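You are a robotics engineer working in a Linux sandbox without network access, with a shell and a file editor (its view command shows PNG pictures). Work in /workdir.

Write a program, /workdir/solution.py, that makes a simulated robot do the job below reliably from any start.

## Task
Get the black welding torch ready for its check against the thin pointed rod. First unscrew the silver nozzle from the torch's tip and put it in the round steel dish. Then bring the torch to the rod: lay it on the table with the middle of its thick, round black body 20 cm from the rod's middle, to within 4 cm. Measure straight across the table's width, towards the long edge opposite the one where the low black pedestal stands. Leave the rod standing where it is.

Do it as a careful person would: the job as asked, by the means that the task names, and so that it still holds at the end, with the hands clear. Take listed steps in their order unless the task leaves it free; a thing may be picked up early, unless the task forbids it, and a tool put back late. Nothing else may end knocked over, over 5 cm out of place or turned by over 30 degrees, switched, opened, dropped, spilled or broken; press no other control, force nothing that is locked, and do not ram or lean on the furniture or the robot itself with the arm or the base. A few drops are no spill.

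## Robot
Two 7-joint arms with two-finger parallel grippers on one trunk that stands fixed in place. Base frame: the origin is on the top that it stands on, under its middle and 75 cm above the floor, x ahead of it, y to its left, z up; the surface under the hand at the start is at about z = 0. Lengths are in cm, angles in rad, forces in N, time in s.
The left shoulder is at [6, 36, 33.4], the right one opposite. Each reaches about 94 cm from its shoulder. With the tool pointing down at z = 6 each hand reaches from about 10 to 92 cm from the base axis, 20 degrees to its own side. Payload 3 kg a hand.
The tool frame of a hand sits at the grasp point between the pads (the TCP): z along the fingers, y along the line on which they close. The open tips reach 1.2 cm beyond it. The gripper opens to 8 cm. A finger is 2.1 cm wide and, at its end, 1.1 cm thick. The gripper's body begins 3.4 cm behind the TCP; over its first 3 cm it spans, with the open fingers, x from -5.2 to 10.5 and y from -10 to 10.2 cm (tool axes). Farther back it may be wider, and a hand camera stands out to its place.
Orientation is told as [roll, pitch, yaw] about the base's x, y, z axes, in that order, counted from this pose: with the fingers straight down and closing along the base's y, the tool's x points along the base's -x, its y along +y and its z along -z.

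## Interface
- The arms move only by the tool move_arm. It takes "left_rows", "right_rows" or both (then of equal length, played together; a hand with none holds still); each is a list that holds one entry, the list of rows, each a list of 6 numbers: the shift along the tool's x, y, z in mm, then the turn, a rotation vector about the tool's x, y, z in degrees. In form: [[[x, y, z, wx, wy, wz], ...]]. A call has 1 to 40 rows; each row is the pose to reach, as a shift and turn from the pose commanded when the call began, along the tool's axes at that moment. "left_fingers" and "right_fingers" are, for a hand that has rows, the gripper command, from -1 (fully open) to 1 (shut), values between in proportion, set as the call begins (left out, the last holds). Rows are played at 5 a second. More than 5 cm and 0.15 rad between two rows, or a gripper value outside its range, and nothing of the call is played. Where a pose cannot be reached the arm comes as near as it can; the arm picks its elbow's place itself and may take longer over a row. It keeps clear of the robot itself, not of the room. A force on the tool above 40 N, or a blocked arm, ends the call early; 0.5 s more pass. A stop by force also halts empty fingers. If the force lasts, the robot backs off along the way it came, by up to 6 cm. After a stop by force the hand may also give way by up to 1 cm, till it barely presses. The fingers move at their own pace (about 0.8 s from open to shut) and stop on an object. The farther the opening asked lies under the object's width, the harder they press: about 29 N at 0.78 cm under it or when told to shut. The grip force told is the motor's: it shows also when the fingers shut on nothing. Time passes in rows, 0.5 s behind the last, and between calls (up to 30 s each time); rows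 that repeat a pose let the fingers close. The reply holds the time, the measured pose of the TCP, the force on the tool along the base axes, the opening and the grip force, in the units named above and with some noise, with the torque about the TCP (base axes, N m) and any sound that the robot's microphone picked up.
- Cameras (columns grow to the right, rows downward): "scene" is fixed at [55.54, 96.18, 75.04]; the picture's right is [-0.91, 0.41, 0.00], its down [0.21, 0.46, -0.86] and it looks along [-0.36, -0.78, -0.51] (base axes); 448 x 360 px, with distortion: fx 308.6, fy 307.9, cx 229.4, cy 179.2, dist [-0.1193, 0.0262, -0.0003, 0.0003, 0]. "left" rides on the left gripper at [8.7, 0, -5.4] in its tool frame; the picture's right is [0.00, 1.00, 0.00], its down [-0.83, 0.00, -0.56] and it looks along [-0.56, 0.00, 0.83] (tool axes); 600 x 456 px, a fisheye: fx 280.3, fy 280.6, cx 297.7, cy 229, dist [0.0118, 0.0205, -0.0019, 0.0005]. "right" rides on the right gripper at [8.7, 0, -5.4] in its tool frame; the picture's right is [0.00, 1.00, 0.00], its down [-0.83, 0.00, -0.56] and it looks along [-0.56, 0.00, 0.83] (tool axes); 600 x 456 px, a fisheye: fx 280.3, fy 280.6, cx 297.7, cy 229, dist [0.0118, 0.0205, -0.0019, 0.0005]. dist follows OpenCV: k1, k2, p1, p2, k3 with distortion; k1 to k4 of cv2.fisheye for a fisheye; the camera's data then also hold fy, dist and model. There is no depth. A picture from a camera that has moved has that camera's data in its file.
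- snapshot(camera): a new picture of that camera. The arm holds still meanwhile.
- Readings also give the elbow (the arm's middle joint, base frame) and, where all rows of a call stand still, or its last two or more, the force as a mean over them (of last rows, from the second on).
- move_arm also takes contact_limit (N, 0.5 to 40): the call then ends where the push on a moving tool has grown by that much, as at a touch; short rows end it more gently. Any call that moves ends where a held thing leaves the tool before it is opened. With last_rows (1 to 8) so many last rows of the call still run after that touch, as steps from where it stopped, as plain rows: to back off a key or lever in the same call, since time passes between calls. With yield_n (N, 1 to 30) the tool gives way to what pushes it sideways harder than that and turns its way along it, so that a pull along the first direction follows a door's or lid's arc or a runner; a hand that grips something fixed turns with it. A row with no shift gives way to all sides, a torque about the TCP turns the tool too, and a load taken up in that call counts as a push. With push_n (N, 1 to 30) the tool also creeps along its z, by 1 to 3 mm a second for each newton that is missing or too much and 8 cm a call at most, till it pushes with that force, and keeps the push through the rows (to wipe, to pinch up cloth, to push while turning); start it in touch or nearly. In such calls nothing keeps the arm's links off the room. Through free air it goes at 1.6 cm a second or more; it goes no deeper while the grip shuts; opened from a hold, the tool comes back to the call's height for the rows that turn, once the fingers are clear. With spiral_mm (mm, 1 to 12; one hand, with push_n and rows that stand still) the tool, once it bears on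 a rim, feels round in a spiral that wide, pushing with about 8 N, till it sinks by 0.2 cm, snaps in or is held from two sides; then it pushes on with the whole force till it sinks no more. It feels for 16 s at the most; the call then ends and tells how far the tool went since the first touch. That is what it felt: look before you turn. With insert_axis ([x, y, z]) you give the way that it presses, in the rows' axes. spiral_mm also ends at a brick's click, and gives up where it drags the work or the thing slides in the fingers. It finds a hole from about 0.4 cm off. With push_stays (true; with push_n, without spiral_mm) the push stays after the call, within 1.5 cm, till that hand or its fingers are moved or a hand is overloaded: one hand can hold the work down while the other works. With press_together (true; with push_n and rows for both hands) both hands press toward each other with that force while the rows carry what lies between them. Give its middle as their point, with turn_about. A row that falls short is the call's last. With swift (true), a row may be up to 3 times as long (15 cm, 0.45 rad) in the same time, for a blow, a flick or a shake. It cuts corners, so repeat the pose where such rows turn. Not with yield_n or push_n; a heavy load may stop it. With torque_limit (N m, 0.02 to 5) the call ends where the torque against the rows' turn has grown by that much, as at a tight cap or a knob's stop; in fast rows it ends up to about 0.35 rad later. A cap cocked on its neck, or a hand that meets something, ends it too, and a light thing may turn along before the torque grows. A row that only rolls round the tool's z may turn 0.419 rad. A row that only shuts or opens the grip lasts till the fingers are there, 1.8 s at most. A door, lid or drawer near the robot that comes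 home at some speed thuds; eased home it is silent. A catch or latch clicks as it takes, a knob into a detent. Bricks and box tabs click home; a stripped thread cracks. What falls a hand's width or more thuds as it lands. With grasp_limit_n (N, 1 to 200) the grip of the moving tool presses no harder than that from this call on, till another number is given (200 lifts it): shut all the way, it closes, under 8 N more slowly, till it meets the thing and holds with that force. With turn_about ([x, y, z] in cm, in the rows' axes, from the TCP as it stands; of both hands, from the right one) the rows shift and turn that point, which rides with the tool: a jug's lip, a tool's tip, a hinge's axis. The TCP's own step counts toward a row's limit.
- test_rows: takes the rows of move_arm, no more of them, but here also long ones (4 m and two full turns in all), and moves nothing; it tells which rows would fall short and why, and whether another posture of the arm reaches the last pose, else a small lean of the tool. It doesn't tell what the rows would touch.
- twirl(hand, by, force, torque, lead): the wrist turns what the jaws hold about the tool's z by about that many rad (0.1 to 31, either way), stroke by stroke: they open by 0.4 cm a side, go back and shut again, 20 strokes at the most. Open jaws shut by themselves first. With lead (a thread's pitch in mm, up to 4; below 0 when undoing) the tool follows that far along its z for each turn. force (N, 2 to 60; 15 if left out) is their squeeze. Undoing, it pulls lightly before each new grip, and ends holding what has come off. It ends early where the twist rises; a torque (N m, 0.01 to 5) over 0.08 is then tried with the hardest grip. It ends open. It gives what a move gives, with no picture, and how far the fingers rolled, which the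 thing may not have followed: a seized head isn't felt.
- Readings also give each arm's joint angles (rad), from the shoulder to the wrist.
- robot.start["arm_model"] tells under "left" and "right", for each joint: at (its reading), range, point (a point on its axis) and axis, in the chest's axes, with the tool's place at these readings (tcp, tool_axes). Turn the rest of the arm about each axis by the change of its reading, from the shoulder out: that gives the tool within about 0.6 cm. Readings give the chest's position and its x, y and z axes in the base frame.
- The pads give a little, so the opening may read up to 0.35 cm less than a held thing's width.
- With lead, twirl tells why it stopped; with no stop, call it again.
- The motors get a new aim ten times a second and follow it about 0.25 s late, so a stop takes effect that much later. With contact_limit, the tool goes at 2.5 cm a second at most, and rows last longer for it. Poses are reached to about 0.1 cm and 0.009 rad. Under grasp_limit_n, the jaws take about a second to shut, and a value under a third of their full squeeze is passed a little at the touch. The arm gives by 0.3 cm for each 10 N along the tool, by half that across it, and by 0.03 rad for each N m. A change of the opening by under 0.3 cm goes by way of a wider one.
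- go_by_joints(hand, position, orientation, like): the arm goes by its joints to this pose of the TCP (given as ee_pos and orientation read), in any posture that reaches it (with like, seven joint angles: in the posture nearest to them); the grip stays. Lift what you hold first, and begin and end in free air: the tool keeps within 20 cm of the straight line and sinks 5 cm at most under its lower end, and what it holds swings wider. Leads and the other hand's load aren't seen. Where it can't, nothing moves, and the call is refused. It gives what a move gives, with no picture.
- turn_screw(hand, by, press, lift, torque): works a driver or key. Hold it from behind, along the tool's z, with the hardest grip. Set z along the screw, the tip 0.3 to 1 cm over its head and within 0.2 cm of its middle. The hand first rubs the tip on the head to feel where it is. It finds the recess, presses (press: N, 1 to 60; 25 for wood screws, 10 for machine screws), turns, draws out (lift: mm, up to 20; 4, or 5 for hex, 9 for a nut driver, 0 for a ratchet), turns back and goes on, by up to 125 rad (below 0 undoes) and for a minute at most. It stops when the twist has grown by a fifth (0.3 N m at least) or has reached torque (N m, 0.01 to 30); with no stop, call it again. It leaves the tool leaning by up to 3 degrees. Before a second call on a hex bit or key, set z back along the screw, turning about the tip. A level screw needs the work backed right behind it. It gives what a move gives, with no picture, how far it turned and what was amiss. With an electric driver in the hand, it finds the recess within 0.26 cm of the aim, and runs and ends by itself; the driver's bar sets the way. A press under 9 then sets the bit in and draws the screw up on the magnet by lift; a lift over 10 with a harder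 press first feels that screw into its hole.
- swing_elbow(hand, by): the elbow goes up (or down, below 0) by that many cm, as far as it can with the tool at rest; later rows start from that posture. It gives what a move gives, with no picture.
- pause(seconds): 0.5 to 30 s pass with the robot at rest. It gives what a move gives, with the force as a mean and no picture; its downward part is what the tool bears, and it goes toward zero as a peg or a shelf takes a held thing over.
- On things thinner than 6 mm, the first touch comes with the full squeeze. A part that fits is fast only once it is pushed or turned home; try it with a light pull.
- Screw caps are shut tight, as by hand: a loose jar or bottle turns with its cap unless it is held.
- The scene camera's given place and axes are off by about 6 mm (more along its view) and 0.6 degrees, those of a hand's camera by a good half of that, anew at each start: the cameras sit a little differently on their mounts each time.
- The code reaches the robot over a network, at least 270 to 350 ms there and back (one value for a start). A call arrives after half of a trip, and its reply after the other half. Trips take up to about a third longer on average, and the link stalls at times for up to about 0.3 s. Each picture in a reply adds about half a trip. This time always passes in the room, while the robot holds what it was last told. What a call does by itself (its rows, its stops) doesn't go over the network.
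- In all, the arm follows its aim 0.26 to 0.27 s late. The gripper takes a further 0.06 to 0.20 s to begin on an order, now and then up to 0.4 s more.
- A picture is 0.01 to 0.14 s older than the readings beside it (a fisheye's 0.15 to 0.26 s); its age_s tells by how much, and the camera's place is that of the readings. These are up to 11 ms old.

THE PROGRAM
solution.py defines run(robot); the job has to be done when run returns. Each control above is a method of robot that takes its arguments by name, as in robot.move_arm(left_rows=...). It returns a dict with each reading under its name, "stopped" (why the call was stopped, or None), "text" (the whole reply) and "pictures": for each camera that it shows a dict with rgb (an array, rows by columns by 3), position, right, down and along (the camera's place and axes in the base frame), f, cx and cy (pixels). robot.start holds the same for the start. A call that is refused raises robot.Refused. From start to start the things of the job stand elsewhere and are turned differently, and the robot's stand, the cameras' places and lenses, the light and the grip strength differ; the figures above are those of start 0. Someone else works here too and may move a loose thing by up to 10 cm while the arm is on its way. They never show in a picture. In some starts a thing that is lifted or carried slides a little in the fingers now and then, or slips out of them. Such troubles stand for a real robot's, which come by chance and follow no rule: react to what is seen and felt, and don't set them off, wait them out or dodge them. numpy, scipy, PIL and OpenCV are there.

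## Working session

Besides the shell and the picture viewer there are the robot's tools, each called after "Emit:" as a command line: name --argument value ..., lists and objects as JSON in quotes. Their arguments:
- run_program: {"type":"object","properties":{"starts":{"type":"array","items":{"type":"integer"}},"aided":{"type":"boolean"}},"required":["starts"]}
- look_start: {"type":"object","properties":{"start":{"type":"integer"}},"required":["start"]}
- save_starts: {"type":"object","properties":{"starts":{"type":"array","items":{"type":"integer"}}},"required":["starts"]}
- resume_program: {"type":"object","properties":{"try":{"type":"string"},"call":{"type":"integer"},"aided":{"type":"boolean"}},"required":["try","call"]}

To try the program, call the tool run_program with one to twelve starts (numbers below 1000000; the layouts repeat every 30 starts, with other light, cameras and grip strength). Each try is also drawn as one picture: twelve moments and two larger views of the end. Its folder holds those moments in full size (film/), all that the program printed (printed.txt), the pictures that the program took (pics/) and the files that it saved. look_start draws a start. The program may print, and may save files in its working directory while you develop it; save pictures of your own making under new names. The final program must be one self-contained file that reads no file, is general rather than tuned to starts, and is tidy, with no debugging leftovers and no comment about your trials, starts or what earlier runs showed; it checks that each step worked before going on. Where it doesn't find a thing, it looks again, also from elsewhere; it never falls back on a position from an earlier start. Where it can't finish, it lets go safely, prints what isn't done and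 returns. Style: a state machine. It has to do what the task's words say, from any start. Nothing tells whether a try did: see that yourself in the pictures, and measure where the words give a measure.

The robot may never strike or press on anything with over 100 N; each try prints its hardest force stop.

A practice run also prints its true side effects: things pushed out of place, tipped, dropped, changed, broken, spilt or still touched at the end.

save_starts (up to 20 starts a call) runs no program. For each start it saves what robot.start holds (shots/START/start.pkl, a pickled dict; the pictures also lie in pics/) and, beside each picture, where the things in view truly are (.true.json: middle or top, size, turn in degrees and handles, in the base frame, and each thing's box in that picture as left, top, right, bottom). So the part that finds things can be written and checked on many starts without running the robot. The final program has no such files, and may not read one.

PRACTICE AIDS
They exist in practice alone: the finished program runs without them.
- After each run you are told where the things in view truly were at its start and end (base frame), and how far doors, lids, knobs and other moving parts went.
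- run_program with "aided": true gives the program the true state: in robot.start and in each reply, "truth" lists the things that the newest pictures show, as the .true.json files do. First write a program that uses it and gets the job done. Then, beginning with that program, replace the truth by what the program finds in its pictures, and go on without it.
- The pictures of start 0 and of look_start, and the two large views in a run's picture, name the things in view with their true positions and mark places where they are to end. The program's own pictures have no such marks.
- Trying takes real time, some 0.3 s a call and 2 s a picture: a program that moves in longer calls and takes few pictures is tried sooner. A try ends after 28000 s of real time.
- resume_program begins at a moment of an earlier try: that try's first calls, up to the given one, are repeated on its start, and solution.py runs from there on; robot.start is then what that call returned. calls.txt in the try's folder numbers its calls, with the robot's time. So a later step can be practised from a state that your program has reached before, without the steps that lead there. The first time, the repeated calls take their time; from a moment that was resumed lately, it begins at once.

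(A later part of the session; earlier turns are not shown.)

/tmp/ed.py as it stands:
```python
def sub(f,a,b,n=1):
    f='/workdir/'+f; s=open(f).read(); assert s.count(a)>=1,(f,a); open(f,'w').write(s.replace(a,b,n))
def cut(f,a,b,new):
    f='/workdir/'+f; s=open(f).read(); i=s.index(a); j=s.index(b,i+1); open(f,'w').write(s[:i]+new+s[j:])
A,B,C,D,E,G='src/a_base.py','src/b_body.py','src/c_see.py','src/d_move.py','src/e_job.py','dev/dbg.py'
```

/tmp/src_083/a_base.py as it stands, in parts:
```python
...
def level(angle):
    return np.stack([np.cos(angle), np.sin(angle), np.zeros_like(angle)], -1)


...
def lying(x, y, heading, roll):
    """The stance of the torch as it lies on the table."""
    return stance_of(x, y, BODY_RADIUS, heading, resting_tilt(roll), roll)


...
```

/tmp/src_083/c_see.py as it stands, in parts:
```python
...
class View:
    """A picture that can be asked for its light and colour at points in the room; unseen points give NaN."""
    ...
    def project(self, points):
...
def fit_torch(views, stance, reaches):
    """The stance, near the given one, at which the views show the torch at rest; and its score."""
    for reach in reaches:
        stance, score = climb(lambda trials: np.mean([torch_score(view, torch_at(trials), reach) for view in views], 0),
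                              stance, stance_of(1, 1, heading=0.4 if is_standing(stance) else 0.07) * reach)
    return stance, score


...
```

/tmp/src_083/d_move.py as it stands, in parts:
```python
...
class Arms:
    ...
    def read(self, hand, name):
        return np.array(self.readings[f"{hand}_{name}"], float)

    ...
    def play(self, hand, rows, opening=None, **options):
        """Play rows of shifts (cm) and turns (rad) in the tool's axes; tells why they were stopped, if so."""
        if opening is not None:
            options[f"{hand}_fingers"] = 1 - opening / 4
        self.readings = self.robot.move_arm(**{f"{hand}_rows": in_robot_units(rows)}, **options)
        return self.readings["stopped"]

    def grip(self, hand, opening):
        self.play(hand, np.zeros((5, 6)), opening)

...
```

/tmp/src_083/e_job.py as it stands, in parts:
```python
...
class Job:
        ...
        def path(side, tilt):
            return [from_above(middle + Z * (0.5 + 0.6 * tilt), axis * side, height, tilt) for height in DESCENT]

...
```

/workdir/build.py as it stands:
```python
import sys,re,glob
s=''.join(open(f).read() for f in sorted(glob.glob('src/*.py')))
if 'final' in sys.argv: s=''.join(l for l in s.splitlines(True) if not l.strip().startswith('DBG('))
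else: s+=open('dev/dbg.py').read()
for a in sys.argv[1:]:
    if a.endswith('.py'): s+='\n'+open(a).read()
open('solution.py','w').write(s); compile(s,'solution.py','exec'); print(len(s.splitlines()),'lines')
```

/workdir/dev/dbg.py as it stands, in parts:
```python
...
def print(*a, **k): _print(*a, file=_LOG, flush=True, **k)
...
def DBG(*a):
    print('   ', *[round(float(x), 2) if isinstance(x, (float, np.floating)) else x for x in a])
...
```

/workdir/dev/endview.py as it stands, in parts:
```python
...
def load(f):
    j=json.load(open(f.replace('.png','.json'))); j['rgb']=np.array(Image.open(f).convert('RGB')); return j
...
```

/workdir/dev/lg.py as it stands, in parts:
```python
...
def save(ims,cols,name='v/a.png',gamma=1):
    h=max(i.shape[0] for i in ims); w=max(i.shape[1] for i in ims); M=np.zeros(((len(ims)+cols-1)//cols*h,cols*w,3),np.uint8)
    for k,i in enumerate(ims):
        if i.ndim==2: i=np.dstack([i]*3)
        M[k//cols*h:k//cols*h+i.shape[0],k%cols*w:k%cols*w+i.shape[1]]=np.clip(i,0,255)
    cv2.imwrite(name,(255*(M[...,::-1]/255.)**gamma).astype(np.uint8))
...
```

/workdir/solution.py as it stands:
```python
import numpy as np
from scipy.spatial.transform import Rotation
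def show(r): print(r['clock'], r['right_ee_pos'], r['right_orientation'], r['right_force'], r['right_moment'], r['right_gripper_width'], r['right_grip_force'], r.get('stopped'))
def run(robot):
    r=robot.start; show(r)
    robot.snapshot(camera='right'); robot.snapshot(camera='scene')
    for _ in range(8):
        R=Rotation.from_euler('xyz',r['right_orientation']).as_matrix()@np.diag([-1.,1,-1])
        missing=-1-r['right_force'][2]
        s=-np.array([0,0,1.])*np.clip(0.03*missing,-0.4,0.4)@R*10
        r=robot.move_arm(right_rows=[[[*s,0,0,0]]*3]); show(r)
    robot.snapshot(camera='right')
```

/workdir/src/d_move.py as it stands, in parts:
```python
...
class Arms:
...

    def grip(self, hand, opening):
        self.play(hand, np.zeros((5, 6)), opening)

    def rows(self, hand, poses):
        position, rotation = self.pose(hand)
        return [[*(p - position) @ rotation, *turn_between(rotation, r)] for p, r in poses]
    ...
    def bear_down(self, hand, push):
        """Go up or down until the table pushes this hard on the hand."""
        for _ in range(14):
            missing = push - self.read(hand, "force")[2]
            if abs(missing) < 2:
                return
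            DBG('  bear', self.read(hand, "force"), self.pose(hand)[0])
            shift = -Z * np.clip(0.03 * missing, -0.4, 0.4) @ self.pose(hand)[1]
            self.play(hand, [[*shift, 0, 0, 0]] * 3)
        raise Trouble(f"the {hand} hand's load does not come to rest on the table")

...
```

```bash
cd /workdir && python3 - <<'E'
import pickle, numpy as np
np.set_printoptions(precision=2, suppress=True, linewidth=200)
d=pickle.load(open('runs/084_start605/log.pkl','rb'))
for n,name,r in d['calls']:
    if 137<=n<=145: print(n,name,r['clock'],np.array(r['right_ee_pos']),np.array(r['right_orientation']),r['right_gripper_width'],r['right_grip_force'],np.array(r['right_force']),np.array(r['right_moment']),r['stopped'])
E
```

```text
137 move_arm 312.5 [21.25 -2.87  7.44] [ 0.    0.75 -1.28] 3.63 30.1 [ -0.5   0.1 -12.4] [-0.66 -0.17  0.  ] None
138 move_arm 319.2 [14.76 -2.85  3.57] [ 0.02  0.75 -1.13] 3.65 30.5 [  0.6   0.  -11.6] [-0.62 -0.29  0.01] stopped in row 29 (right hand): the force on the tool changed by as much as was asked; the commanded pose now lies on the row's line, as far along as the tool got
139 move_arm 320.6 [14.74 -2.84  3.5 ] [ 0.01  0.75 -1.13] 3.65 29.8 [ 0.  -0.7  2.1] [-0.76 -0.13  0.  ] None
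140 move_arm 322.1 [14.75 -2.84  3.5 ] [ 0.01  0.75 -1.13] 3.65 29.4 [-2.6 -3.7 -0.8] [-0.8  -0.11 -0.05] None
141 move_arm 323.7 [14.82 -2.84  3.56] [ 0.02  0.75 -1.13] 7.03 0.2 [ 0.9 -0.5 -0.3] [-0.03  0.01  0.03] stopped in row 1 (right hand): the force on the tool passed its limit at 40 N (the readings are from after the stop); the commanded pose is now the measured one
142 move_arm 326.9 [14.81 -2.97  9.57] [ 0.01  0.75 -1.14] 3.63 0.1 [-0.2 -0.2  0.9] [-0.03  0.01 -0.01] None
144 move_arm 337.3 [ 18.08 -10.33  21.95] [ 0.02  0.75 -1.13] 3.63 0.0 [-0.2  0.3  0. ] [ 0.03  0.03 -0.03] None
```

```bash
cd /workdir && tail -n 22 runs/083_start605/calls.txt | awk '{printf "%s %s %s | ", $1,$2,$4}'; echo; grep -l "passed its limit" runs/0[678]*/log.txt | tr '\n' ' '; echo; for f in $(grep -l "passed its limit" runs/0[78]*/log.txt); do echo $f; grep -B3 "passed its limit" $f | cut -c1-130; done | tail -70
```

```text
129 277.7 snapshot | 130 280.6 go_by_joints | 131 280.9 snapshot | 132 281.4 snapshot | 133 284.5 go_by_joints | 134 296.0 test_rows | 135 298.7 move_arm | 136 307.6 move_arm | 137 312.2 move_arm | 138 317.4 move_arm | 139 318.8 move_arm | 140 321.0 move_arm | 141 322.1 move_arm | 142 324.4 move_arm | 143 328.4 move_arm | 144 328.8 test_rows | 145 329.1 test_rows | 146 329.4 test_rows | 147 335.4 move_arm | 148 335.8 snapshot | 149 336.5 snapshot | 150 337.0 snapshot | 
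runs/062_start202/log.txt runs/063_start1/log.txt runs/071_start354/log.txt runs/072_start381/log.txt runs/074_start332/log.txt runs/075_start394/log.txt runs/081_start545/log.txt runs/082_start518/log.txt runs/084_start605/log.txt 
runs/071_start354/log.txt
      pull -5.8 [-0.02  0.04  0.27] 1.85
      drawn -12.64
      pull -2.4 [-0.   -0.02  0.1 ] 1.85
    stop 107 move_arm stopped in row 4 (right hand): the force on the tool passed its limit at 40 N (the reading
runs/072_start381/log.txt
    test every row is i h
    lifted [  0.3   0.7 -12.6] [-0.03  0.03 -0.04] 3.6
   DROPPED BY TEST [ 41.27 -12.92  19.78]
    stop 137 move_arm stopped in row 6 (right hand): the force on the tool passed its limit at 44 N (the reading
Trouble: the right arm was stopped: stopped in row 6 (right hand): the force on the tool passed its limit at 44 N (the readings ar
runs/074_start332/log.txt
    carry [[38.1, -13.3, 20.8, 1.4, 1.4], [19.4, -7.9, 20.0, 1.6, 1.4], [18.9, -1.6, 9.7, 1.3, 1.8]] [13.48 -3.81  4.9   1.3   1.7
    test every row is i h
    lifted [ -0.6   0.7 -12.5] [0.02 0.04 0.02] 3.59
    stop 141 move_arm stopped in row 39 (right hand): the force on the tool passed its limit at 40 N (the readin
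Trouble: the right arm was stopped: stopped in row 39 (right hand): the force on the tool passed its limit at 40 N (the readings a
runs/075_start394/log.txt
    reach left 0 margin 0.47 room 5.7 [-0.34 -0.04  0.1   1.97  0.27  2.04 -0.44] [-0.12  0.67  0.46  1.81  1.44  1.54  1.43]
      TRUE welding torch [ 48.8 -22.   15.1] -80.0 40
    nozzle [ 51.2  -22.05  31.66] [ 0.55 -0.32  0.77] prior [ 52.88 -19.63  31.31] [ 0.65 -0.08  0.76] 0.51
    stop 174 move_arm stopped in row 1 (left hand): the force on the tool passed its limit at 40 N (the readings
runs/081_start545/log.txt
    carry [[45.7, -16.3, 10.5, 1.2, 0.5], [35.2, -30.1, 11.1, -0.3, 1.8], [19.8, 1.7, 8.4, -1.2, 1.8]] [11.92  2.37  4.9  -1.32  1
    test every row is i h
    lifted [  0.    0.3 -12.7] [-0.01  0.01  0.02] 3.65
    stop 133 move_arm stopped in row 35 (right hand): the force on the tool passed its limit at 40 N (the readin
Trouble: the right arm was stopped: stopped in row 35 (right hand): the force on the tool passed its limit at 40 N (the readings a
runs/082_start518/log.txt
    carry [[55.4, -10.2, 10.5, 1.4, 0.5], [40.0, 7.9, 10.5, 0.5, 1.1], [12.5, -8.3, 8.4, 0.9, 1.8]] [ 10.91 -11.49   4.9    0.82  
    test every row is i h
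    lifted [  0.4   0.1 -11.6] [-0.    0.03 -0.04] 3.61
    stop 133 move_arm stopped in row 5 (right hand): the force on the tool passed its limit at 48 N (the reading
Trouble: the right arm was stopped: stopped in row 5 (right hand): the force on the tool passed its limit at 48 N (the readings ar
runs/084_start605/log.txt
    touched [-0.02 -0.02 -0.1 ] [  0.6   0.  -11.6] 3.65
      bear [  0.6   0.  -11.6] [14.76 -2.85  3.57]
      bear [ 0.  -0.7  2.1] [14.74 -2.84  3.5 ]
    stop 141 move_arm stopped in row 1 (right hand): the force on the tool passed its limit at 40 N (the reading
```

View /workdir/runs/084_start605/film.png

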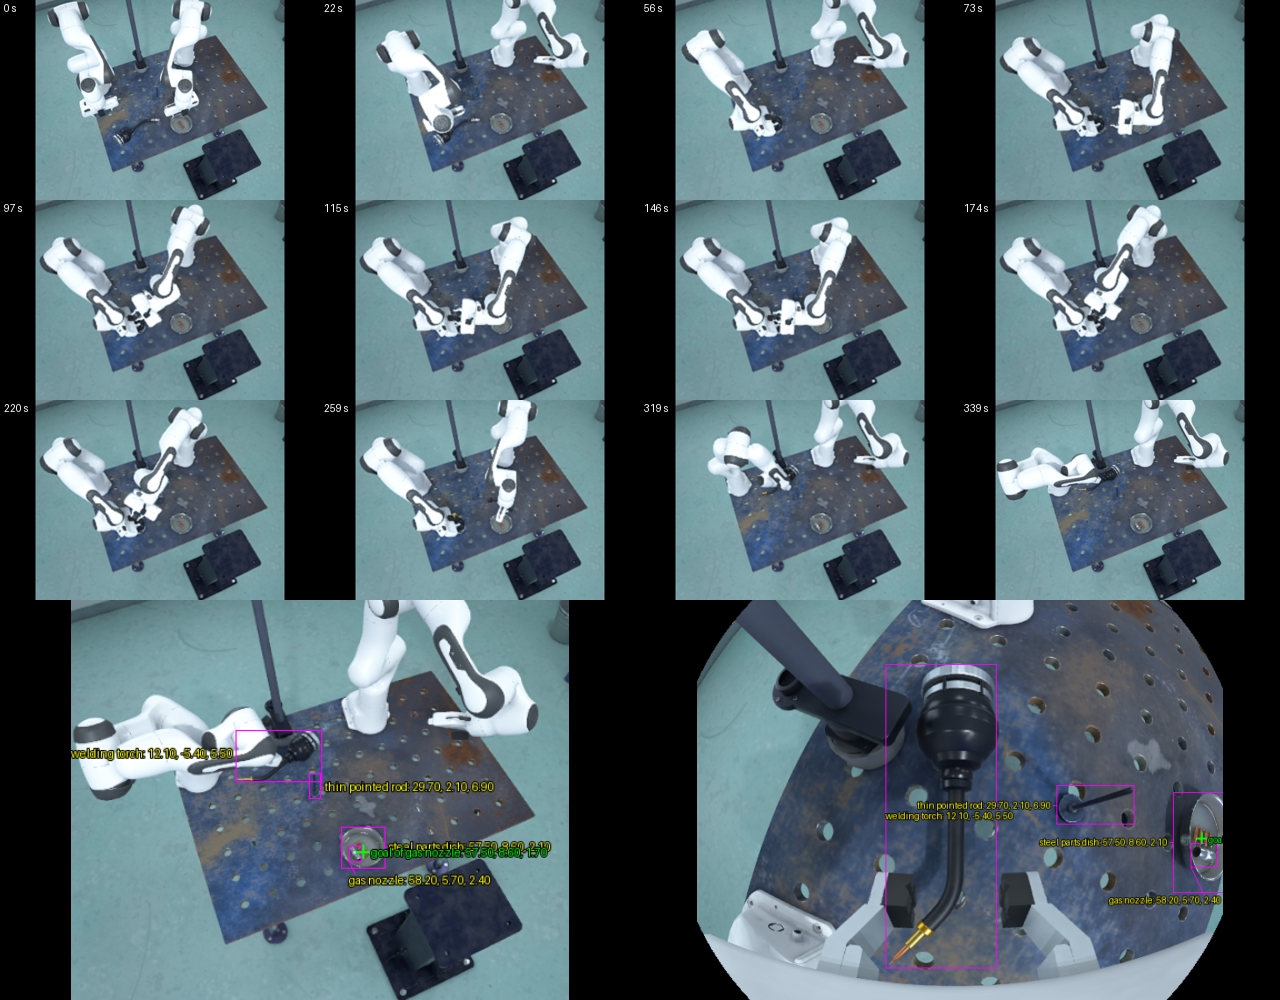

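```bash
cd /workdir && python3 - <<'E'
import glob,re,collections
C=collections.Counter(); ex=[]
for f in sorted(glob.glob('runs/07[4-9]*/log.txt')+glob.glob('runs/08*/log.txt')):
    L=open(f).read().split('\n'); run=[]; st=''
    for l in L+['']:
        if l.startswith('=='): st=l.split()[1]
        if l.strip().startswith('bear'): run.append(l)
        elif run and not l.strip().startswith('stop'):
            C[len(run)]+=1
            if len(run)>=6: ex.append((f,st,run))
            run=[]
print(sorted(C.items()))
for f,st,run in ex[-10:]:
    v=[[float(x) for x in re.findall(r'-?\d+\.?\d*',l)] for l in run]
    print(f[5:17],st,' '.join('%.1f/%.2f'%(a[2],a[5]) for a in v))
E
```

```text
[(1, 88), (2, 95), (3, 35), (4, 20), (5, 5), (6, 4), (7, 2), (14, 1)]
075_start390 lay_torch -12.9/8.14 -12.8/7.78 -11.7/7.44 -9.6/7.20 -11.0/6.91 -9.6/6.65 -9.6/6.35 -9.5/6.04 -8.5/5.92 -9.0/5.71 -7.9/5.38 -9.3/5.03 -10.4/4.82 -10.5/4.54
075_start403 unscrew 8.5/12.90 -0.7/12.90 8.7/12.90 1.5/12.92 7.9/12.92 7.7/12.92 0.9/12.92
075_start403 lay_torch -7.5/5.13 -8.7/4.98 -8.1/4.83 -5.3/4.65 -4.8/4.63 -4.5/4.58
075_start406 unscrew 2.5/13.05 2.4/13.05 7.6/13.05 7.3/13.05 7.1/13.05 2.9/13.05
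078_start501 unscrew 7.8/12.93 1.1/12.93 2.8/12.93 8.6/12.93 0.4/12.93 9.0/12.93
078_start507 meet_nozzle -12.5/13.32 1.1/13.27 -3.0/13.27 -4.1/13.27 1.0/13.25 1.2/13.27 -2.4/13.27
081_start553 meet_nozzle -0.5/13.10 7.3/13.08 2.6/13.07 7.0/13.08 2.5/13.08 2.6/13.08
```

```bash
cd /workdir && python3 - <<'E'
exec(open('/tmp/ed.py').read())
sub(D,'''    def grip(self, hand, opening):
        self.play(hand, np.zeros((5, 6)), opening)
''','''    def grip(self, hand, opening):
        """Shut or open the fingers; as a stop by force halts them, an opening is then ordered once more."""
        if self.play(hand, np.zeros((5, 6)), opening) and opening > 0:
            self.play(hand, np.zeros((5, 6)), opening)
''')
sub(D,'''        """Go up or down until the table pushes this hard on the hand."""
        for _ in range(14):
            missing = push - self.read(hand, "force")[2]
            if abs(missing) < 2:''','''        """Go up or down until the table pushes about this hard on the hand; the longer it takes, the less exactly."""
        for count in range(30):
            missing = push - self.read(hand, "force")[2]
            if abs(missing) < 2 + count / 8:''')
E
python3 build.py final && grep -c "DBG\|truth\|open(\|pickle" solution.py; md5sum solution.py
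```

```text
1342 lines
0
2354f8651c6bcec41794d6d06e440779  solution.py
```

Emit:
run_program --starts '[612,613,614,615,616,617,618,619,620,621,622,623]'

```text
start 612: the program ran to its end; ended at 355 s after 156 calls; force stops 0; side effects: none; picture: runs/086_start612/film.png
truly, at the start (base frame, cm): welding torch middle [46.9, -26.4, 3.9], turned -19.0 degrees; gas nozzle middle [42.4, -10.9, 1.1], turned -19.0 degrees; steel parts dish middle [56.0, 31.8, 2.1], turned -65.0 degrees; contact tip middle [53.7, 30.8, 1.7], turned 25.0 degrees; contact tip middle [55.3, 31.5, 1.7], turned 30.0 degrees; contact tip middle [56.8, 32.2, 1.7], turned 35.0 degrees; contact tip middle [58.4, 32.9, 1.7], turned 40.0 degrees
truly, at the end (base frame, cm): welding torch middle [14.6, -12.7, 3.8], turned -106.0 degrees; gas nozzle middle [57.6, 29.2, 2.4], turned -65.0 degrees; steel parts dish middle [56.0, 31.8, 2.1], turned -65.0 degrees; welding table top top [25.0, 10.0, 0.0], turned -90.0 degrees; thin pointed rod middle [25.8, -13.5, 6.9], turned -78.0 degrees; contact tip middle [53.7, 30.8, 1.7], turned 25.0 degrees; contact tip middle [55.3, 31.5, 1.7], turned 30.0 degrees; contact tip middle [56.8, 32.2, 1.7], turned 35.0 degrees; contact tip middle [58.4, 32.9, 1.7], turned 40.0 degrees

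start 613: the program ran to its end; ended at 345 s after 145 calls; force stops 0; side effects: none; picture: runs/086_start613/film.png
truly, at the start (base frame, cm): welding torch middle [51.9, -21.4, 3.9], turned -19.0 degrees; gas nozzle middle [47.4, -5.9, 1.1], turned -19.0 degrees; steel parts dish middle [54.0, 33.3, 2.1], turned -44.0 degrees; welding table top top [30.0, 15.0, 0.0], turned -90.0 degrees; contact tip middle [52.3, 31.5, 1.7], turned 46.0 degrees; contact tip middle [53.4, 32.7, 1.7], turned 51.0 degrees; contact tip middle [54.6, 34.0, 1.7], turned 56.0 degrees; contact tip middle [55.8, 35.2, 1.7], turned 61.0 degrees; thin pointed rod middle [32.4, 22.0, 6.9], turned -78.0 degrees
truly, at the end (base frame, cm): welding torch middle [20.2, 15.7, 3.2], turned -140.0 degrees; gas nozzle middle [56.7, 30.9, 2.4], turned -45.0 degrees; steel parts dish middle [54.0, 33.2, 2.1], turned -43.0 degrees; welding table top top [30.0, 15.0, 0.0], turned -90.0 degrees; thin pointed rod middle [32.4, 22.0, 6.9], turned -78.0 degrees; contact tip middle [52.3, 31.4, 1.7], turned 47.0 degrees; contact tip middle [53.5, 32.6, 1.7], turned 52.0 degrees; contact tip middle [54.6, 33.9, 1.7], turned 57.0 degrees; contact tip middle [55.8, 35.1, 1.7], turned 62.0 degrees

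start 614: the program ran to its end; ended at 348 s after 153 calls; force stops 0; side effects: none; picture: runs/086_start614/film.png
truly, at the start (base frame, cm): welding torch middle [51.9, -26.4, 3.9], turned -19.0 degrees; gas nozzle middle [47.4, -10.9, 1.1], turned -19.0 degrees; steel parts dish middle [52.1, 45.6, 2.1], turned 154.0 degrees; welding table top top [30.0, 10.0, 0.0], turned -90.0 degrees; thin pointed rod middle [34.1, -2.2, 6.9], turned -78.0 degrees; contact tip middle [51.0, 43.3, 1.7], turned -101.0 degrees; contact tip middle [51.7, 44.8, 1.7], turned -106.0 degrees; contact tip middle [52.5, 46.3, 1.7], turned -111.0 degrees; contact tip middle [53.2, 47.8, 1.7], turned -116.0 degrees
truly, at the end (base frame, cm): welding torch middle [19.9, 4.5, 3.8], turned -56.0 degrees; gas nozzle middle [54.7, 44.3, 2.4], turned -25.0 degrees; steel parts dish middle [52.1, 45.6, 2.1], turned 154.0 degrees; welding table top top [30.0, 10.0, 0.0], turned -90.0 degrees; thin pointed rod middle [34.1, -2.2, 6.9], turned -78.0 degrees; contact tip middle [51.0, 43.3, 1.7], turned -101.0 degrees; contact tip middle [51.7, 44.8, 1.7], turned -106.0 degrees; contact tip middle [52.5, 46.3, 1.7], turned -111.0 degrees; contact tip middle [53.2, 47.8, 1.7], turned -116.0 degrees

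start 615: the program ran to its end; ended at 327 s after 139 calls; force stops 0; side effects: none; picture: runs/086_start615/film.png
truly, at the start (base frame, cm): welding torch middle [51.9, -21.4, 3.9], turned -19.0 degrees; gas nozzle middle [47.4, -5.9, 1.1], turned -19.0 degrees; steel parts dish middle [55.4, 22.9, 2.1], turned 105.0 degrees; welding table top top [30.0, 15.0, 0.0], turned -90.0 degrees; contact tip middle [57.8, 23.6, 1.7], turned -165.0 degrees; contact tip middle [56.2, 23.1, 1.7], turned -160.0 degrees; contact tip middle [54.5, 22.7, 1.7], turned -155.0 degrees; contact tip middle [52.9, 22.2, 1.7], turned -150.0 degrees; thin pointed rod middle [47.3, 11.8, 6.9], turned -78.0 degrees
truly, at the end (base frame, cm): welding torch middle [19.2, 15.3, 3.8], turned 48.0 degrees; gas nozzle middle [55.3, 25.9, 2.4], turned -75.0 degrees; steel parts dish middle [55.4, 22.9, 2.1], turned 105.0 degrees; welding table top top [30.0, 15.0, 0.0], turned -90.0 degrees; thin pointed rod middle [47.3, 11.8, 6.9], turned -78.0 degrees; contact tip middle [52.9, 22.2, 1.7], turned -150.0 degrees; contact tip middle [54.5, 22.7, 1.7], turned -155.0 degrees; contact tip middle [56.2, 23.1, 1.7], turned -160.0 degrees; contact tip middle [57.8, 23.6, 1.7], turned -165.0 degrees

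start 616: the program ran to its end; ended at 337 s after 141 calls; force stops 0; side effects: none; picture: runs/086_start616/film.png
truly, at the start (base frame, cm): welding torch middle [51.9, -31.4, 3.9], turned -19.0 degrees; gas nozzle middle [47.4, -15.9, 1.1], turned -19.0 degrees; steel parts dish middle [28.5, 28.7, 2.1], turned 125.0 degrees; welding table top top [30.0, 5.0, 0.0], turned -90.0 degrees; thin pointed rod middle [40.2, -8.2, 6.9], turned -78.0 degrees
truly, at the end (base frame, cm): welding torch middle [26.6, -1.6, 3.8], turned -65.0 degrees; gas nozzle middle [30.3, 26.3, 2.4], turned -46.0 degrees; steel parts dish middle [28.5, 28.7, 2.1], turned 125.0 degrees; welding table top top [30.0, 5.0, 0.0], turned -90.0 degrees; thin pointed rod middle [40.2, -8.2, 6.9], turned -78.0 degrees; contact tip middle [26.4, 27.2, 1.7], turned -130.0 degrees; contact tip middle [27.8, 28.2, 1.7], turned -135.0 degrees; contact tip middle [29.2, 29.2, 1.7], turned -140.0 degrees; contact tip middle [30.6, 30.1, 1.7], turned -145.0 degrees

start 617: the program ran to its end; ended at 334 s after 144 calls; force stops 0; side effects: none; picture: runs/086_start617/film.png
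truly, at the start (base frame, cm): welding torch middle [51.9, -26.4, 3.9], turned -19.0 degrees; gas nozzle middle [47.4, -10.9, 1.1], turned -19.0 degrees; steel parts dish middle [45.4, 12.5, 2.1], turned -137.0 degrees; welding table top top [30.0, 10.0, 0.0], turned -90.0 degrees; contact tip middle [47.2, 10.6, 1.7], turned -32.0 degrees; contact tip middle [46.0, 11.8, 1.7], turned -37.0 degrees; contact tip middle [44.9, 13.1, 1.7], turned -42.0 degrees; contact tip middle [43.7, 14.3, 1.7], turned -47.0 degrees; thin pointed rod middle [31.6, -4.6, 6.9], turned -78.0 degrees
truly, at the end (base frame, cm): welding torch middle [18.6, 1.6, 3.8], turned -63.0 degrees; gas nozzle middle [47.6, 14.3, 2.4], turned -134.0 degrees; steel parts dish middle [45.4, 12.5, 2.1], turned -137.0 degrees; welding table top top [30.0, 10.0, 0.0], turned -90.0 degrees; thin pointed rod middle [31.6, -4.6, 6.9], turned -78.0 degrees; contact tip middle [43.8, 14.4, 1.7], turned -47.0 degrees; contact tip middle [44.9, 13.1, 1.7], turned -42.0 degrees; contact tip middle [46.1, 11.9, 1.7], turned -37.0 degrees

start 618: the program ran to its end; ended at 345 s after 146 calls; force stops 0; side effects: none; picture: runs/086_start618/film.png
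truly, at the start (base frame, cm): welding torch middle [51.9, -26.4, 3.9], turned -19.0 degrees; gas nozzle middle [47.4, -10.9, 1.1], turned -19.0 degrees; steel parts dish middle [38.3, 34.1, 2.1], turned -21.0 degrees; welding table top top [30.0, 10.0, 0.0], turned -90.0 degrees; thin pointed rod middle [30.0, -3.4, 6.9], turned -78.0 degrees
truly, at the end (base frame, cm): welding torch middle [17.4, 2.7, 3.8], turned -58.0 degrees; gas nozzle middle [40.8, 32.9, 2.4], turned -25.0 degrees; steel parts dish middle [38.3, 34.1, 2.1], turned -21.0 degrees; welding table top top [30.0, 10.0, 0.0], turned -90.0 degrees; thin pointed rod middle [30.0, -3.4, 6.9], turned -78.0 degrees; contact tip middle [39.2, 36.5, 1.7], turned 84.0 degrees; contact tip middle [38.6, 34.9, 1.7], turned 79.0 degrees; contact tip middle [38.0, 33.4, 1.7], turned 74.0 degrees; contact tip middle [37.4, 31.8, 1.7], turned 69.0 degrees

start 619: the program ran to its end; ended at 346 s after 148 calls; force stops 0; side effects: none; picture: runs/086_start619/film.png
truly, at the start (base frame, cm): welding torch middle [51.9, -26.4, 3.9], turned -19.0 degrees; gas nozzle middle [47.4, -10.9, 1.1], turned -19.0 degrees; steel parts dish middle [56.7, 11.9, 2.1], turned 100.0 degrees; welding table top top [30.0, 10.0, 0.0], turned -90.0 degrees; contact tip middle [59.2, 12.3, 1.7], turned -170.0 degrees; contact tip middle [57.5, 12.0, 1.7], turned -165.0 degrees; contact tip middle [55.8, 11.7, 1.7], turned -160.0 degrees; contact tip middle [54.1, 11.5, 1.7], turned -155.0 degrees; thin pointed rod middle [41.8, 6.0, 6.9], turned -78.0 degrees
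truly, at the end (base frame, cm): welding torch middle [27.3, 12.6, 3.8], turned -56.0 degrees; gas nozzle middle [56.6, 14.6, 2.4], turned -79.0 degrees; steel parts dish middle [56.7, 11.9, 2.1], turned 100.0 degrees; welding table top top [30.0, 10.0, 0.0], turned -90.0 degrees; thin pointed rod middle [41.8, 6.0, 6.9], turned -78.0 degrees; contact tip middle [54.1, 11.5, 1.7], turned -155.0 degrees; contact tip middle [55.8, 11.7, 1.7], turned -160.0 degrees; contact tip middle [57.5, 12.0, 1.7], turned -165.0 degrees; contact tip middle [59.2, 12.3, 1.7], turned -170.0 degrees

start 620: the program ran to its end; ended at 324 s after 143 calls; force stops 0; side effects: none; picture: runs/086_start620/film.png
truly, at the start (base frame, cm): welding torch middle [51.9, -26.4, 3.9], turned -19.0 degrees; gas nozzle middle [47.4, -10.9, 1.1], turned -19.0 degrees; steel parts dish middle [44.3, 37.2, 2.1], turned 39.0 degrees; welding table top top [30.0, 10.0, 0.0], turned -90.0 degrees; thin pointed rod middle [39.1, 2.9, 6.9], turned -78.0 degrees; contact tip middle [45.9, 35.3, 1.7], turned 129.0 degrees; contact tip middle [44.8, 36.6, 1.7], turned 134.0 degrees
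truly, at the end (base frame, cm): welding torch middle [25.8, 8.2, 3.8], turned -69.0 degrees; gas nozzle middle [47.2, 40.0, 2.4], turned 40.0 degrees; steel parts dish middle [44.3, 37.2, 2.1], turned 39.0 degrees; welding table top top [30.0, 10.0, 0.0], turned -90.0 degrees; thin pointed rod middle [39.1, 2.9, 6.9], turned -78.0 degrees; contact tip middle [42.7, 39.2, 1.7], turned 144.0 degrees; contact tip middle [43.7, 37.9, 1.7], turned 139.0 degrees; contact tip middle [44.8, 36.6, 1.7], turned 134.0 degrees; contact tip middle [45.9, 35.3, 1.7], turned 129.0 degrees

start 621: the program ran to its end; ended at 515 s after 230 calls; force stops 0; side effects: none; picture: runs/086_start621/film.png
truly, at the start (base frame, cm): welding torch middle [51.9, -26.4, 3.9], turned -19.0 degrees; gas nozzle middle [47.4, -10.9, 1.1], turned -19.0 degrees; steel parts dish middle [59.5, 38.5, 2.1], turned 75.0 degrees; welding table top top [30.0, 10.0, 0.0], turned -90.0 degrees; contact tip middle [61.9, 37.8, 1.7], turned 165.0 degrees; contact tip middle [60.3, 38.3, 1.7], turned 170.0 degrees; contact tip middle [58.6, 38.7, 1.7], turned 175.0 degrees; contact tip middle [57.0, 39.2, 1.7], turned 180.0 degrees; thin pointed rod middle [39.1, 3.7, 6.9], turned -78.0 degrees
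truly, at the end (base frame, cm): welding torch middle [25.7, 9.4, 3.8], turned -69.0 degrees; gas nozzle middle [59.9, 35.4, 2.4], turned 75.0 degrees; steel parts dish middle [59.5, 38.5, 2.1], turned 75.0 degrees; welding table top top [30.0, 10.0, 0.0], turned -90.0 degrees; thin pointed rod middle [39.1, 3.7, 6.9], turned -78.0 degrees; contact tip middle [58.6, 38.7, 1.7], turned 175.0 degrees; contact tip middle [60.3, 38.3, 1.7], turned 170.0 degrees; contact tip middle [61.9, 37.8, 1.7], turned 165.0 degrees
Trouble: the nozzle does not come off

start 622: the program ran to its end; ended at 332 s after 137 calls; force stops 0; side effects: torch is still touched; picture: runs/086_start622/film.png
truly, at the start (base frame, cm): welding torch middle [46.9, -21.4, 3.9], turned -19.0 degrees; gas nozzle middle [42.4, -5.9, 1.1], turned -19.0 degrees; steel parts dish middle [43.8, 23.9, 2.1], turned 155.0 degrees; welding table top top [25.0, 15.0, 0.0], turned -90.0 degrees; contact tip middle [42.7, 21.5, 1.7], turned -100.0 degrees; contact tip middle [43.4, 23.1, 1.7], turned -105.0 degrees; contact tip middle [44.1, 24.6, 1.7], turned -110.0 degrees; contact tip middle [44.9, 26.2, 1.7], turned -115.0 degrees; thin pointed rod middle [22.6, 10.4, 6.9], turned -78.0 degrees
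truly, at the end (base frame, cm): welding torch middle [10.1, 4.2, 4.1], turned -146.0 degrees; gas nozzle middle [46.4, 22.6, 2.4], turned -21.0 degrees; steel parts dish middle [43.8, 23.9, 2.1], turned 155.0 degrees; welding table top top [25.0, 15.0, 0.0], turned -90.0 degrees; thin pointed rod middle [22.6, 10.4, 6.9], turned -78.0 degrees; contact tip middle [42.7, 21.5, 1.7], turned -100.0 degrees; contact tip middle [43.4, 23.1, 1.7], turned -105.0 degrees; contact tip middle [44.9, 26.2, 1.7], turned -115.0 degrees; contact tip middle [44.1, 24.6, 1.7], turned -110.0 degrees

start 623: the program ran to its end; ended at 327 s after 147 calls; force stops 0; side effects: none; picture: runs/086_start623/film.png
truly, at the start (base frame, cm): welding torch middle [51.9, -21.4, 3.9], turned -19.0 degrees; gas nozzle middle [47.4, -5.9, 1.1], turned -19.0 degrees; steel parts dish middle [52.6, 44.2, 2.1], turned 24.0 degrees; welding table top top [30.0, 15.0, 0.0], turned -90.0 degrees; contact tip middle [53.6, 41.9, 1.7], turned 114.0 degrees; thin pointed rod middle [41.8, 9.3, 6.9], turned -78.0 degrees; contact tip middle [52.9, 43.5, 1.7], turned 119.0 degrees; contact tip middle [52.2, 45.0, 1.7], turned 124.0 degrees; contact tip middle [51.6, 46.6, 1.7], turned 129.0 degrees
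truly, at the end (base frame, cm): welding torch middle [23.6, -0.4, 3.8], turned 171.0 degrees; gas nozzle middle [55.5, 44.7, 2.4], turned -2.0 degrees; steel parts dish middle [52.6, 44.2, 2.1], turned 24.0 degrees; welding table top top [30.0, 15.0, 0.0], turned -90.0 degrees; thin pointed rod middle [41.8, 9.3, 6.9], turned -78.0 degrees; contact tip middle [53.1, 41.7, 1.7], turned 117.0 degrees; contact tip middle [52.9, 43.5, 1.7], turned 119.0 degrees; contact tip middle [52.3, 45.0, 1.7], turned 124.0 degrees; contact tip middle [51.6, 46.6, 1.7], turned 129.0 degrees
```

View /workdir/runs/086_start622/film.png

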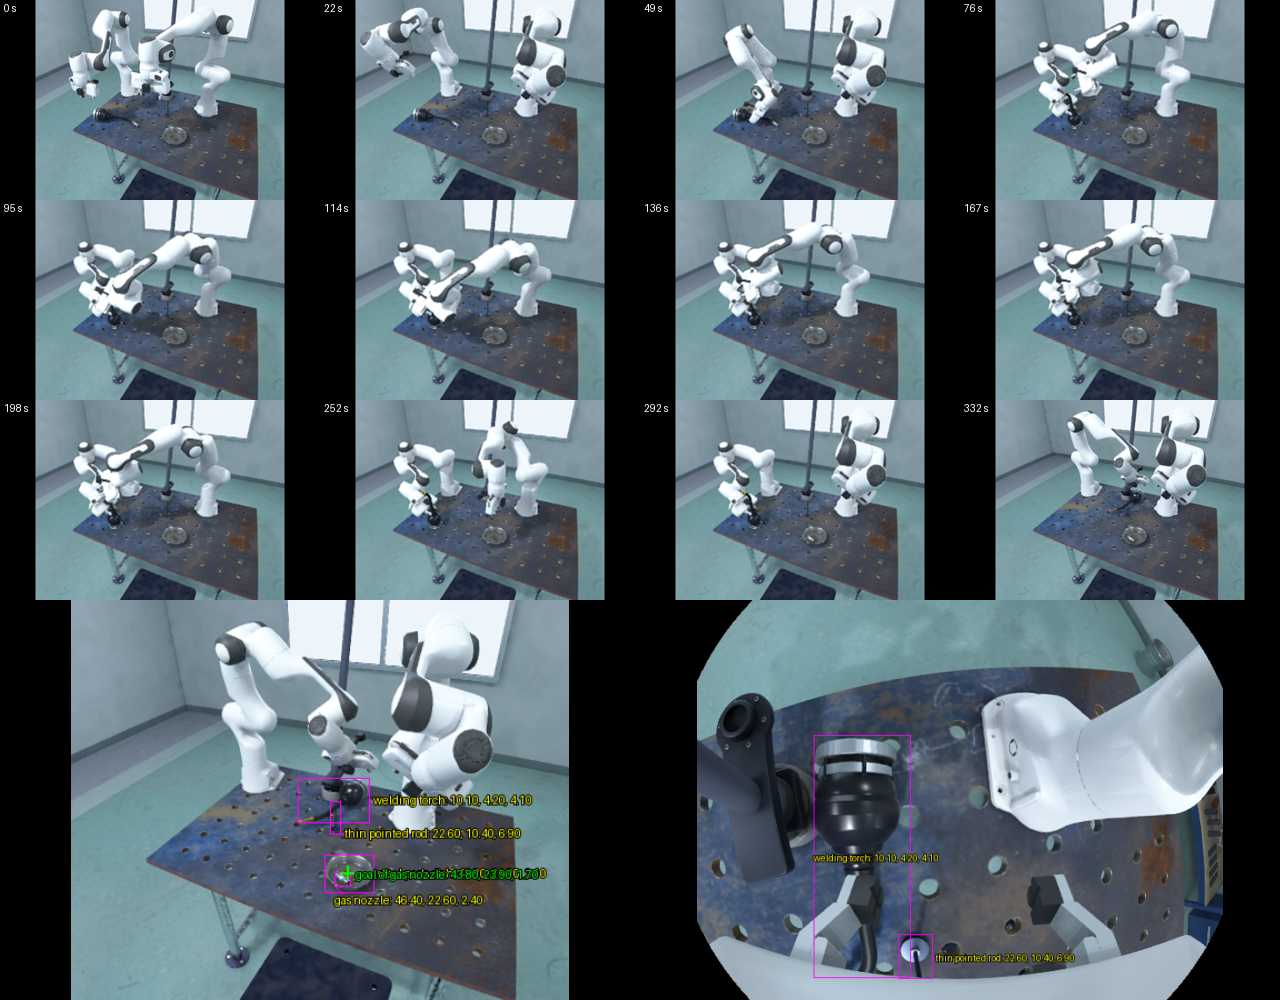

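```bash
cd /workdir && tail -n 16 runs/086_start622/calls.txt | awk '{printf "%s %s %s | ", $1,$2,$4}'; echo; ls runs/086_start622/pics | tail -8; ls runs/086_start622/film; for d in runs/0[78]*_start*; do s=${d##*start}; if [ $((s%30)) = 22 ]; then echo $d; grep -h "  check \|carry " $d/log.txt 2>/dev/null| tail -2 | cut -c1-220; fi; done; cat dev/lay.py | head -30
```

```text
122 276.8 snapshot | 123 277.3 snapshot | 124 280.6 go_by_joints | 125 291.9 test_rows | 126 294.6 move_arm | 127 303.8 move_arm | 128 306.3 move_arm | 129 315.2 move_arm | 130 316.8 move_arm | 131 319.7 move_arm | 132 322.9 move_arm | 133 323.4 test_rows | 134 329.5 move_arm | 135 329.9 snapshot | 136 330.6 snapshot | 137 331.2 snapshot | 
152_scene.json
152_scene.png
166_right.json
166_right.png
167_left.json
167_left.png
168_scene.json
168_scene.png
00_0s.png
01_22s.png
02_49s.png
03_76s.png
04_95s.png
05_114s.png
06_136s.png
07_167s.png
08_198s.png
09_252s.png
10_292s.png
11_332s.png
runs/076_start322
    carry [[39.2, -10.9, 10.5, 1.8, 0.4], [48.0, -15.7, 10.5, 0.6, 0.8], [14.3, 8.8, 8.4, -1.0, 1.8]] [10.73 11.36  4.9  -0.85  1.76  1.42  0.  ] score -5.52 267
    carry [[53.6, -20.6, 16.9, 0.7, 0.4], [26.0, 0.8, 16.5, -0.0, 1.3], [4.1, 15.1, 18.0, -0.7, 1.8]] [ 7.91 14.77  4.9  -0.58  1.76  1.42  0.  ] score -5.77 247
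runs/077_start322
    carry [[37.4, -5.6, 12.9, 1.3, 0.6], [32.8, -4.5, 13.4, 0.6, 1.7], [17.9, 19.2, 8.4, -1.4, 1.8]] [14.   21.34  4.9  -1.64  1.76  1.42  0.  ] score -7.34 201
    carry [[40.9, -22.1, 10.5, 1.5, 1.0], [35.8, -6.7, 10.5, 0.1, 1.1], [17.3, 19.1, 9.1, -1.4, 1.8]] [13.96 21.34  4.9  -1.64  1.76  1.42  0.  ] score -6.93 235
runs/077_start352
    carry [[43.2, -7.1, 10.9, 2.5, 1.2], [25.6, 7.7, 10.5, 3.6, 1.0], [16.7, 21.9, 8.4, 5.0, 1.8]] [13.85 21.07  4.9   4.63  1.77  1.42 -0.03] score -9.13 169
    carry [[43.2, -3.5, 10.5, 2.0, 0.6], [40.8, -16.8, 10.5, -0.2, 1.2], [9.0, 13.6, 8.4, -0.4, 1.8]] [12.42 19.82  4.9  -0.33  1.76  1.42  0.  ] score -9.12 165
runs/078_start502
    carry [[53.2, -6.7, 19.0, 2.2, 0.6], [28.6, -1.2, 21.7, 1.4, 0.9], [4.8, 12.4, 21.1, 0.3, 1.8]] [ 2.9  11.28  4.9   0.27  1.78  1.42 -0.3 ] score -21.83 203
    carry [[52.3, -16.9, 19.6, 1.9, 0.0], [29.8, 0.7, 22.0, 1.5, 0.8], [3.5, 11.0, 21.4, 0.5, 1.8]] [ 1.69 11.91  4.9   0.37  1.76  1.42  0.  ] score -23.59 195
runs/079_start502
    carry [[48.9, -25.3, 10.5, 2.0, 1.5], [46.2, -21.6, 10.5, 1.9, 1.2], [48.7, -18.6, 10.2, 1.7, 0.0]] [ 48.39 -19.43   6.65   1.62   0.     1.42   0.  ] score -2.72 304
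runs/080_start502
    carry [[50.7, -3.6, 10.7, 1.1, 0.8], [41.5, -12.9, 17.2, 0.2, 1.1], [5.8, 12.2, 17.0, -0.4, 1.7]] [ 4.96 11.65  4.9  -0.29  1.7   1.42  0.24] score -6.96 241
    carry [[50.7, 0.8, 10.5, 1.0, 0.5], [40.3, -8.5, 10.5, -0.2, 1.3], [11.7, 9.0, 9.0, -0.9, 1.8]] [ 9.84 11.06  4.9  -0.77  1.76  1.42  0.01] score -5.0 239
runs/081_start532
    carry [[45.9, -15.0, 19.5, 2.2, 0.3], [52.7, -30.8, 23.4, 1.1, 0.5], [5.5, 10.7, 23.1, -0.3, 1.7]] [ 3.53 10.11  4.9  -0.25  1.7   1.42  0.28] score -9.75 39
    check [ 3.46  9.62  4.9  -0.17  1.7   1.7   0.  ] [22.28 10.37  0.  ] 1.33
runs/081_start562
    carry [[47.2, -11.9, 17.3, 1.2, 0.2], [23.8, -7.5, 23.7, 0.7, 1.5], [9.6, 13.1, 24.1, -0.5, 1.7]] [ 2.88  9.55  4.9  -0.2   1.69  1.42  0.3 ] score -9.46 39
    check [ 2.96  9.55  4.9  -0.2   1.69  1.72  0.  ] [22.47 10.24  0.  ] 0.85
runs/086_start622
LAYOUTS_HERE = [((15.5, -5.9), [20.8, 23.2], [7.1, 7.1], -45), ((34, 7.8), [48.1, 40.1], [30.0, 15.0], -90), ((33.1, -3), [49.1, 41.7], [30.0, 10.0], -90), ((30.4, -13.8), [57.5, 9.4], [30.0, 10.0], -90), ((31.5, -5.4), [28.6, 25.9], [30.0, 10.0], -90), ((30, 2), [57.5, 8.6], [30.0, 15.0], -90), ((31, 4), [43.0, 18.5], [30.0, 10.0], -90), ((38, 3), [55.3, 32.3], [30.0, 10.0], -90), ((31, -12), [42.9, 43.0], [30.0, 15.0], -90), ((28.8, 14.4), [60.2, 2.4], [30.0, 10.0], -90), ((40, -2), [40.3, 37.4], [30.0, 5.0], -90), ((38, -1), [50.8, 13.8], [30.0, 5.0], -90), ((25.8, -13.5), [56.0, 31.8], [25.0, 10.0], -90), ((32.4, 22), [54.0, 33.3], [30.0, 15.0], -90), ((34, -2), [52.1, 45.6], [30.0, 10.0], -90), ((47, 12), [55.4, 22.9], [30.0, 15.0], -90), ((40.2, -8.2), [28.5, 28.7], [30.0, 5.0], -90), ((32, -5), [45.4, 12.5], [30.0, 10.0], -90), ((30, -3), [38.3, 34.1], [30.0, 10.0], -90), ((41.8, 6), [56.7, 11.9], [30.0, 10.0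], -90), ((39, 3), [44.3, 37.2], [30.0, 10.0], -90), ((39, 4), [59.5, 38.5], [30.0, 10.0], -90), ((22.6, 10.4), [43.8, 23.9], [25.0, 15.0], -90), ((42, 9), [52.6, 44.2], [30.0, 15.0], -90), ((44, 11), [41.7, 41.3], [30.0, 15.0], -90), ((47.7, 5), [56.0, 44.9], [30.0, 10.0], -90), ((29, 6), [49.2, 33.1], [30.0, 10.0], -90), ((35.4, -7.8), [42.5, 14.2], [30.0, 5.0], -90), ((29.8, 11.4), [59.0, 38.2], [30.0, 15.0], -90), ((24.9, 12.1), [40.5, 42.1], [25.0, 15.0], -90)]
```

```bash
cd /workdir && python3 - <<'E'
import sys; sys.path.insert(0,'/workdir/dev')
from endview import *
p=load('runs/086_start622/pics/166_right.png'); v=S.View(p); print(p['position'])
st,sc=S.fit_torch([v],S.lying(2.8,9.7,-0.27,1.7),(0.6,0.3,0.15)); print(st.round(2),sc, np.linalg.norm(st[:2]))
K=4
img=cv2.resize(cv2.LUT(p['rgb'],(255*(np.arange(256)/255)**0.6).astype(np.uint8)),None,fx=K,fy=K,interpolation=cv2.INTER_CUBIC)
for z,r,c in ((0,4.9,(0,255,0)),(3.5,4.9,(255,255,0))):
    cv2.polylines(img,[((v.project(np.array([0,0,z])+r*S.level(np.linspace(0,6.283,60)))+.5)*K).astype(np.int32)],True,c,1)
Image.fromarray(img[120*K:330*K,10*K:270*K]).save('v/z622.png')
E
```

```text
[6.29, 13.61, 31.37]
[ 2.99  9.35  4.9  -0.19  1.7   1.7   0.  ] 0.43297917 9.819196587743093
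```

View /workdir/v/z622.png

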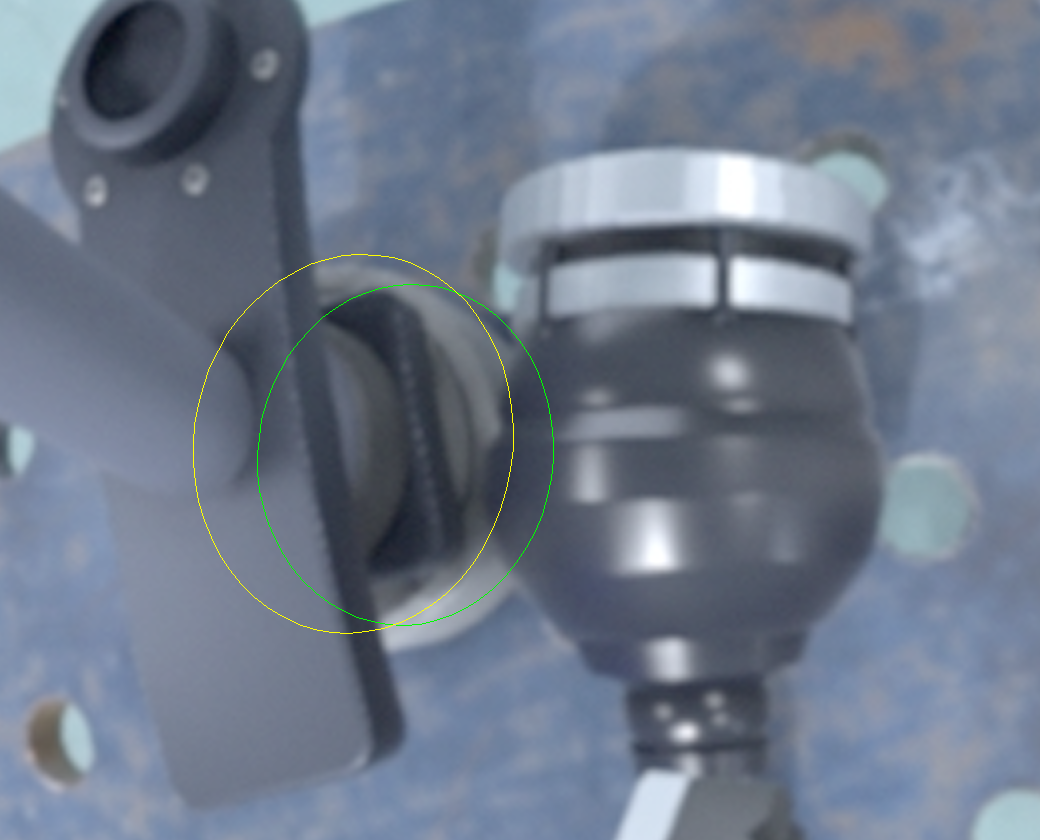

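```bash
cd /workdir && ls -t dev | head -30 | tr '\n' ' '; grep -l "LAYOUTS_HERE\|lay import" dev/*.py; nproc
```

```text
endview.py ev.py pick.py h1.py f5.py n1.py modes.py g1.py retake.py sm.py dbg.py f4.py t14.py t13.py p10.py p9.py p8.py p7.py p6.py p5.py g2.py lay.py p2.py mklay.py t12.py t11.py f3.py f2.py f1.py xb.sh dev/f4.py
dev/g1.py
dev/g2.py
dev/lay.py
dev/mklay.py
dev/p9.py
dev/retake.py
2
```

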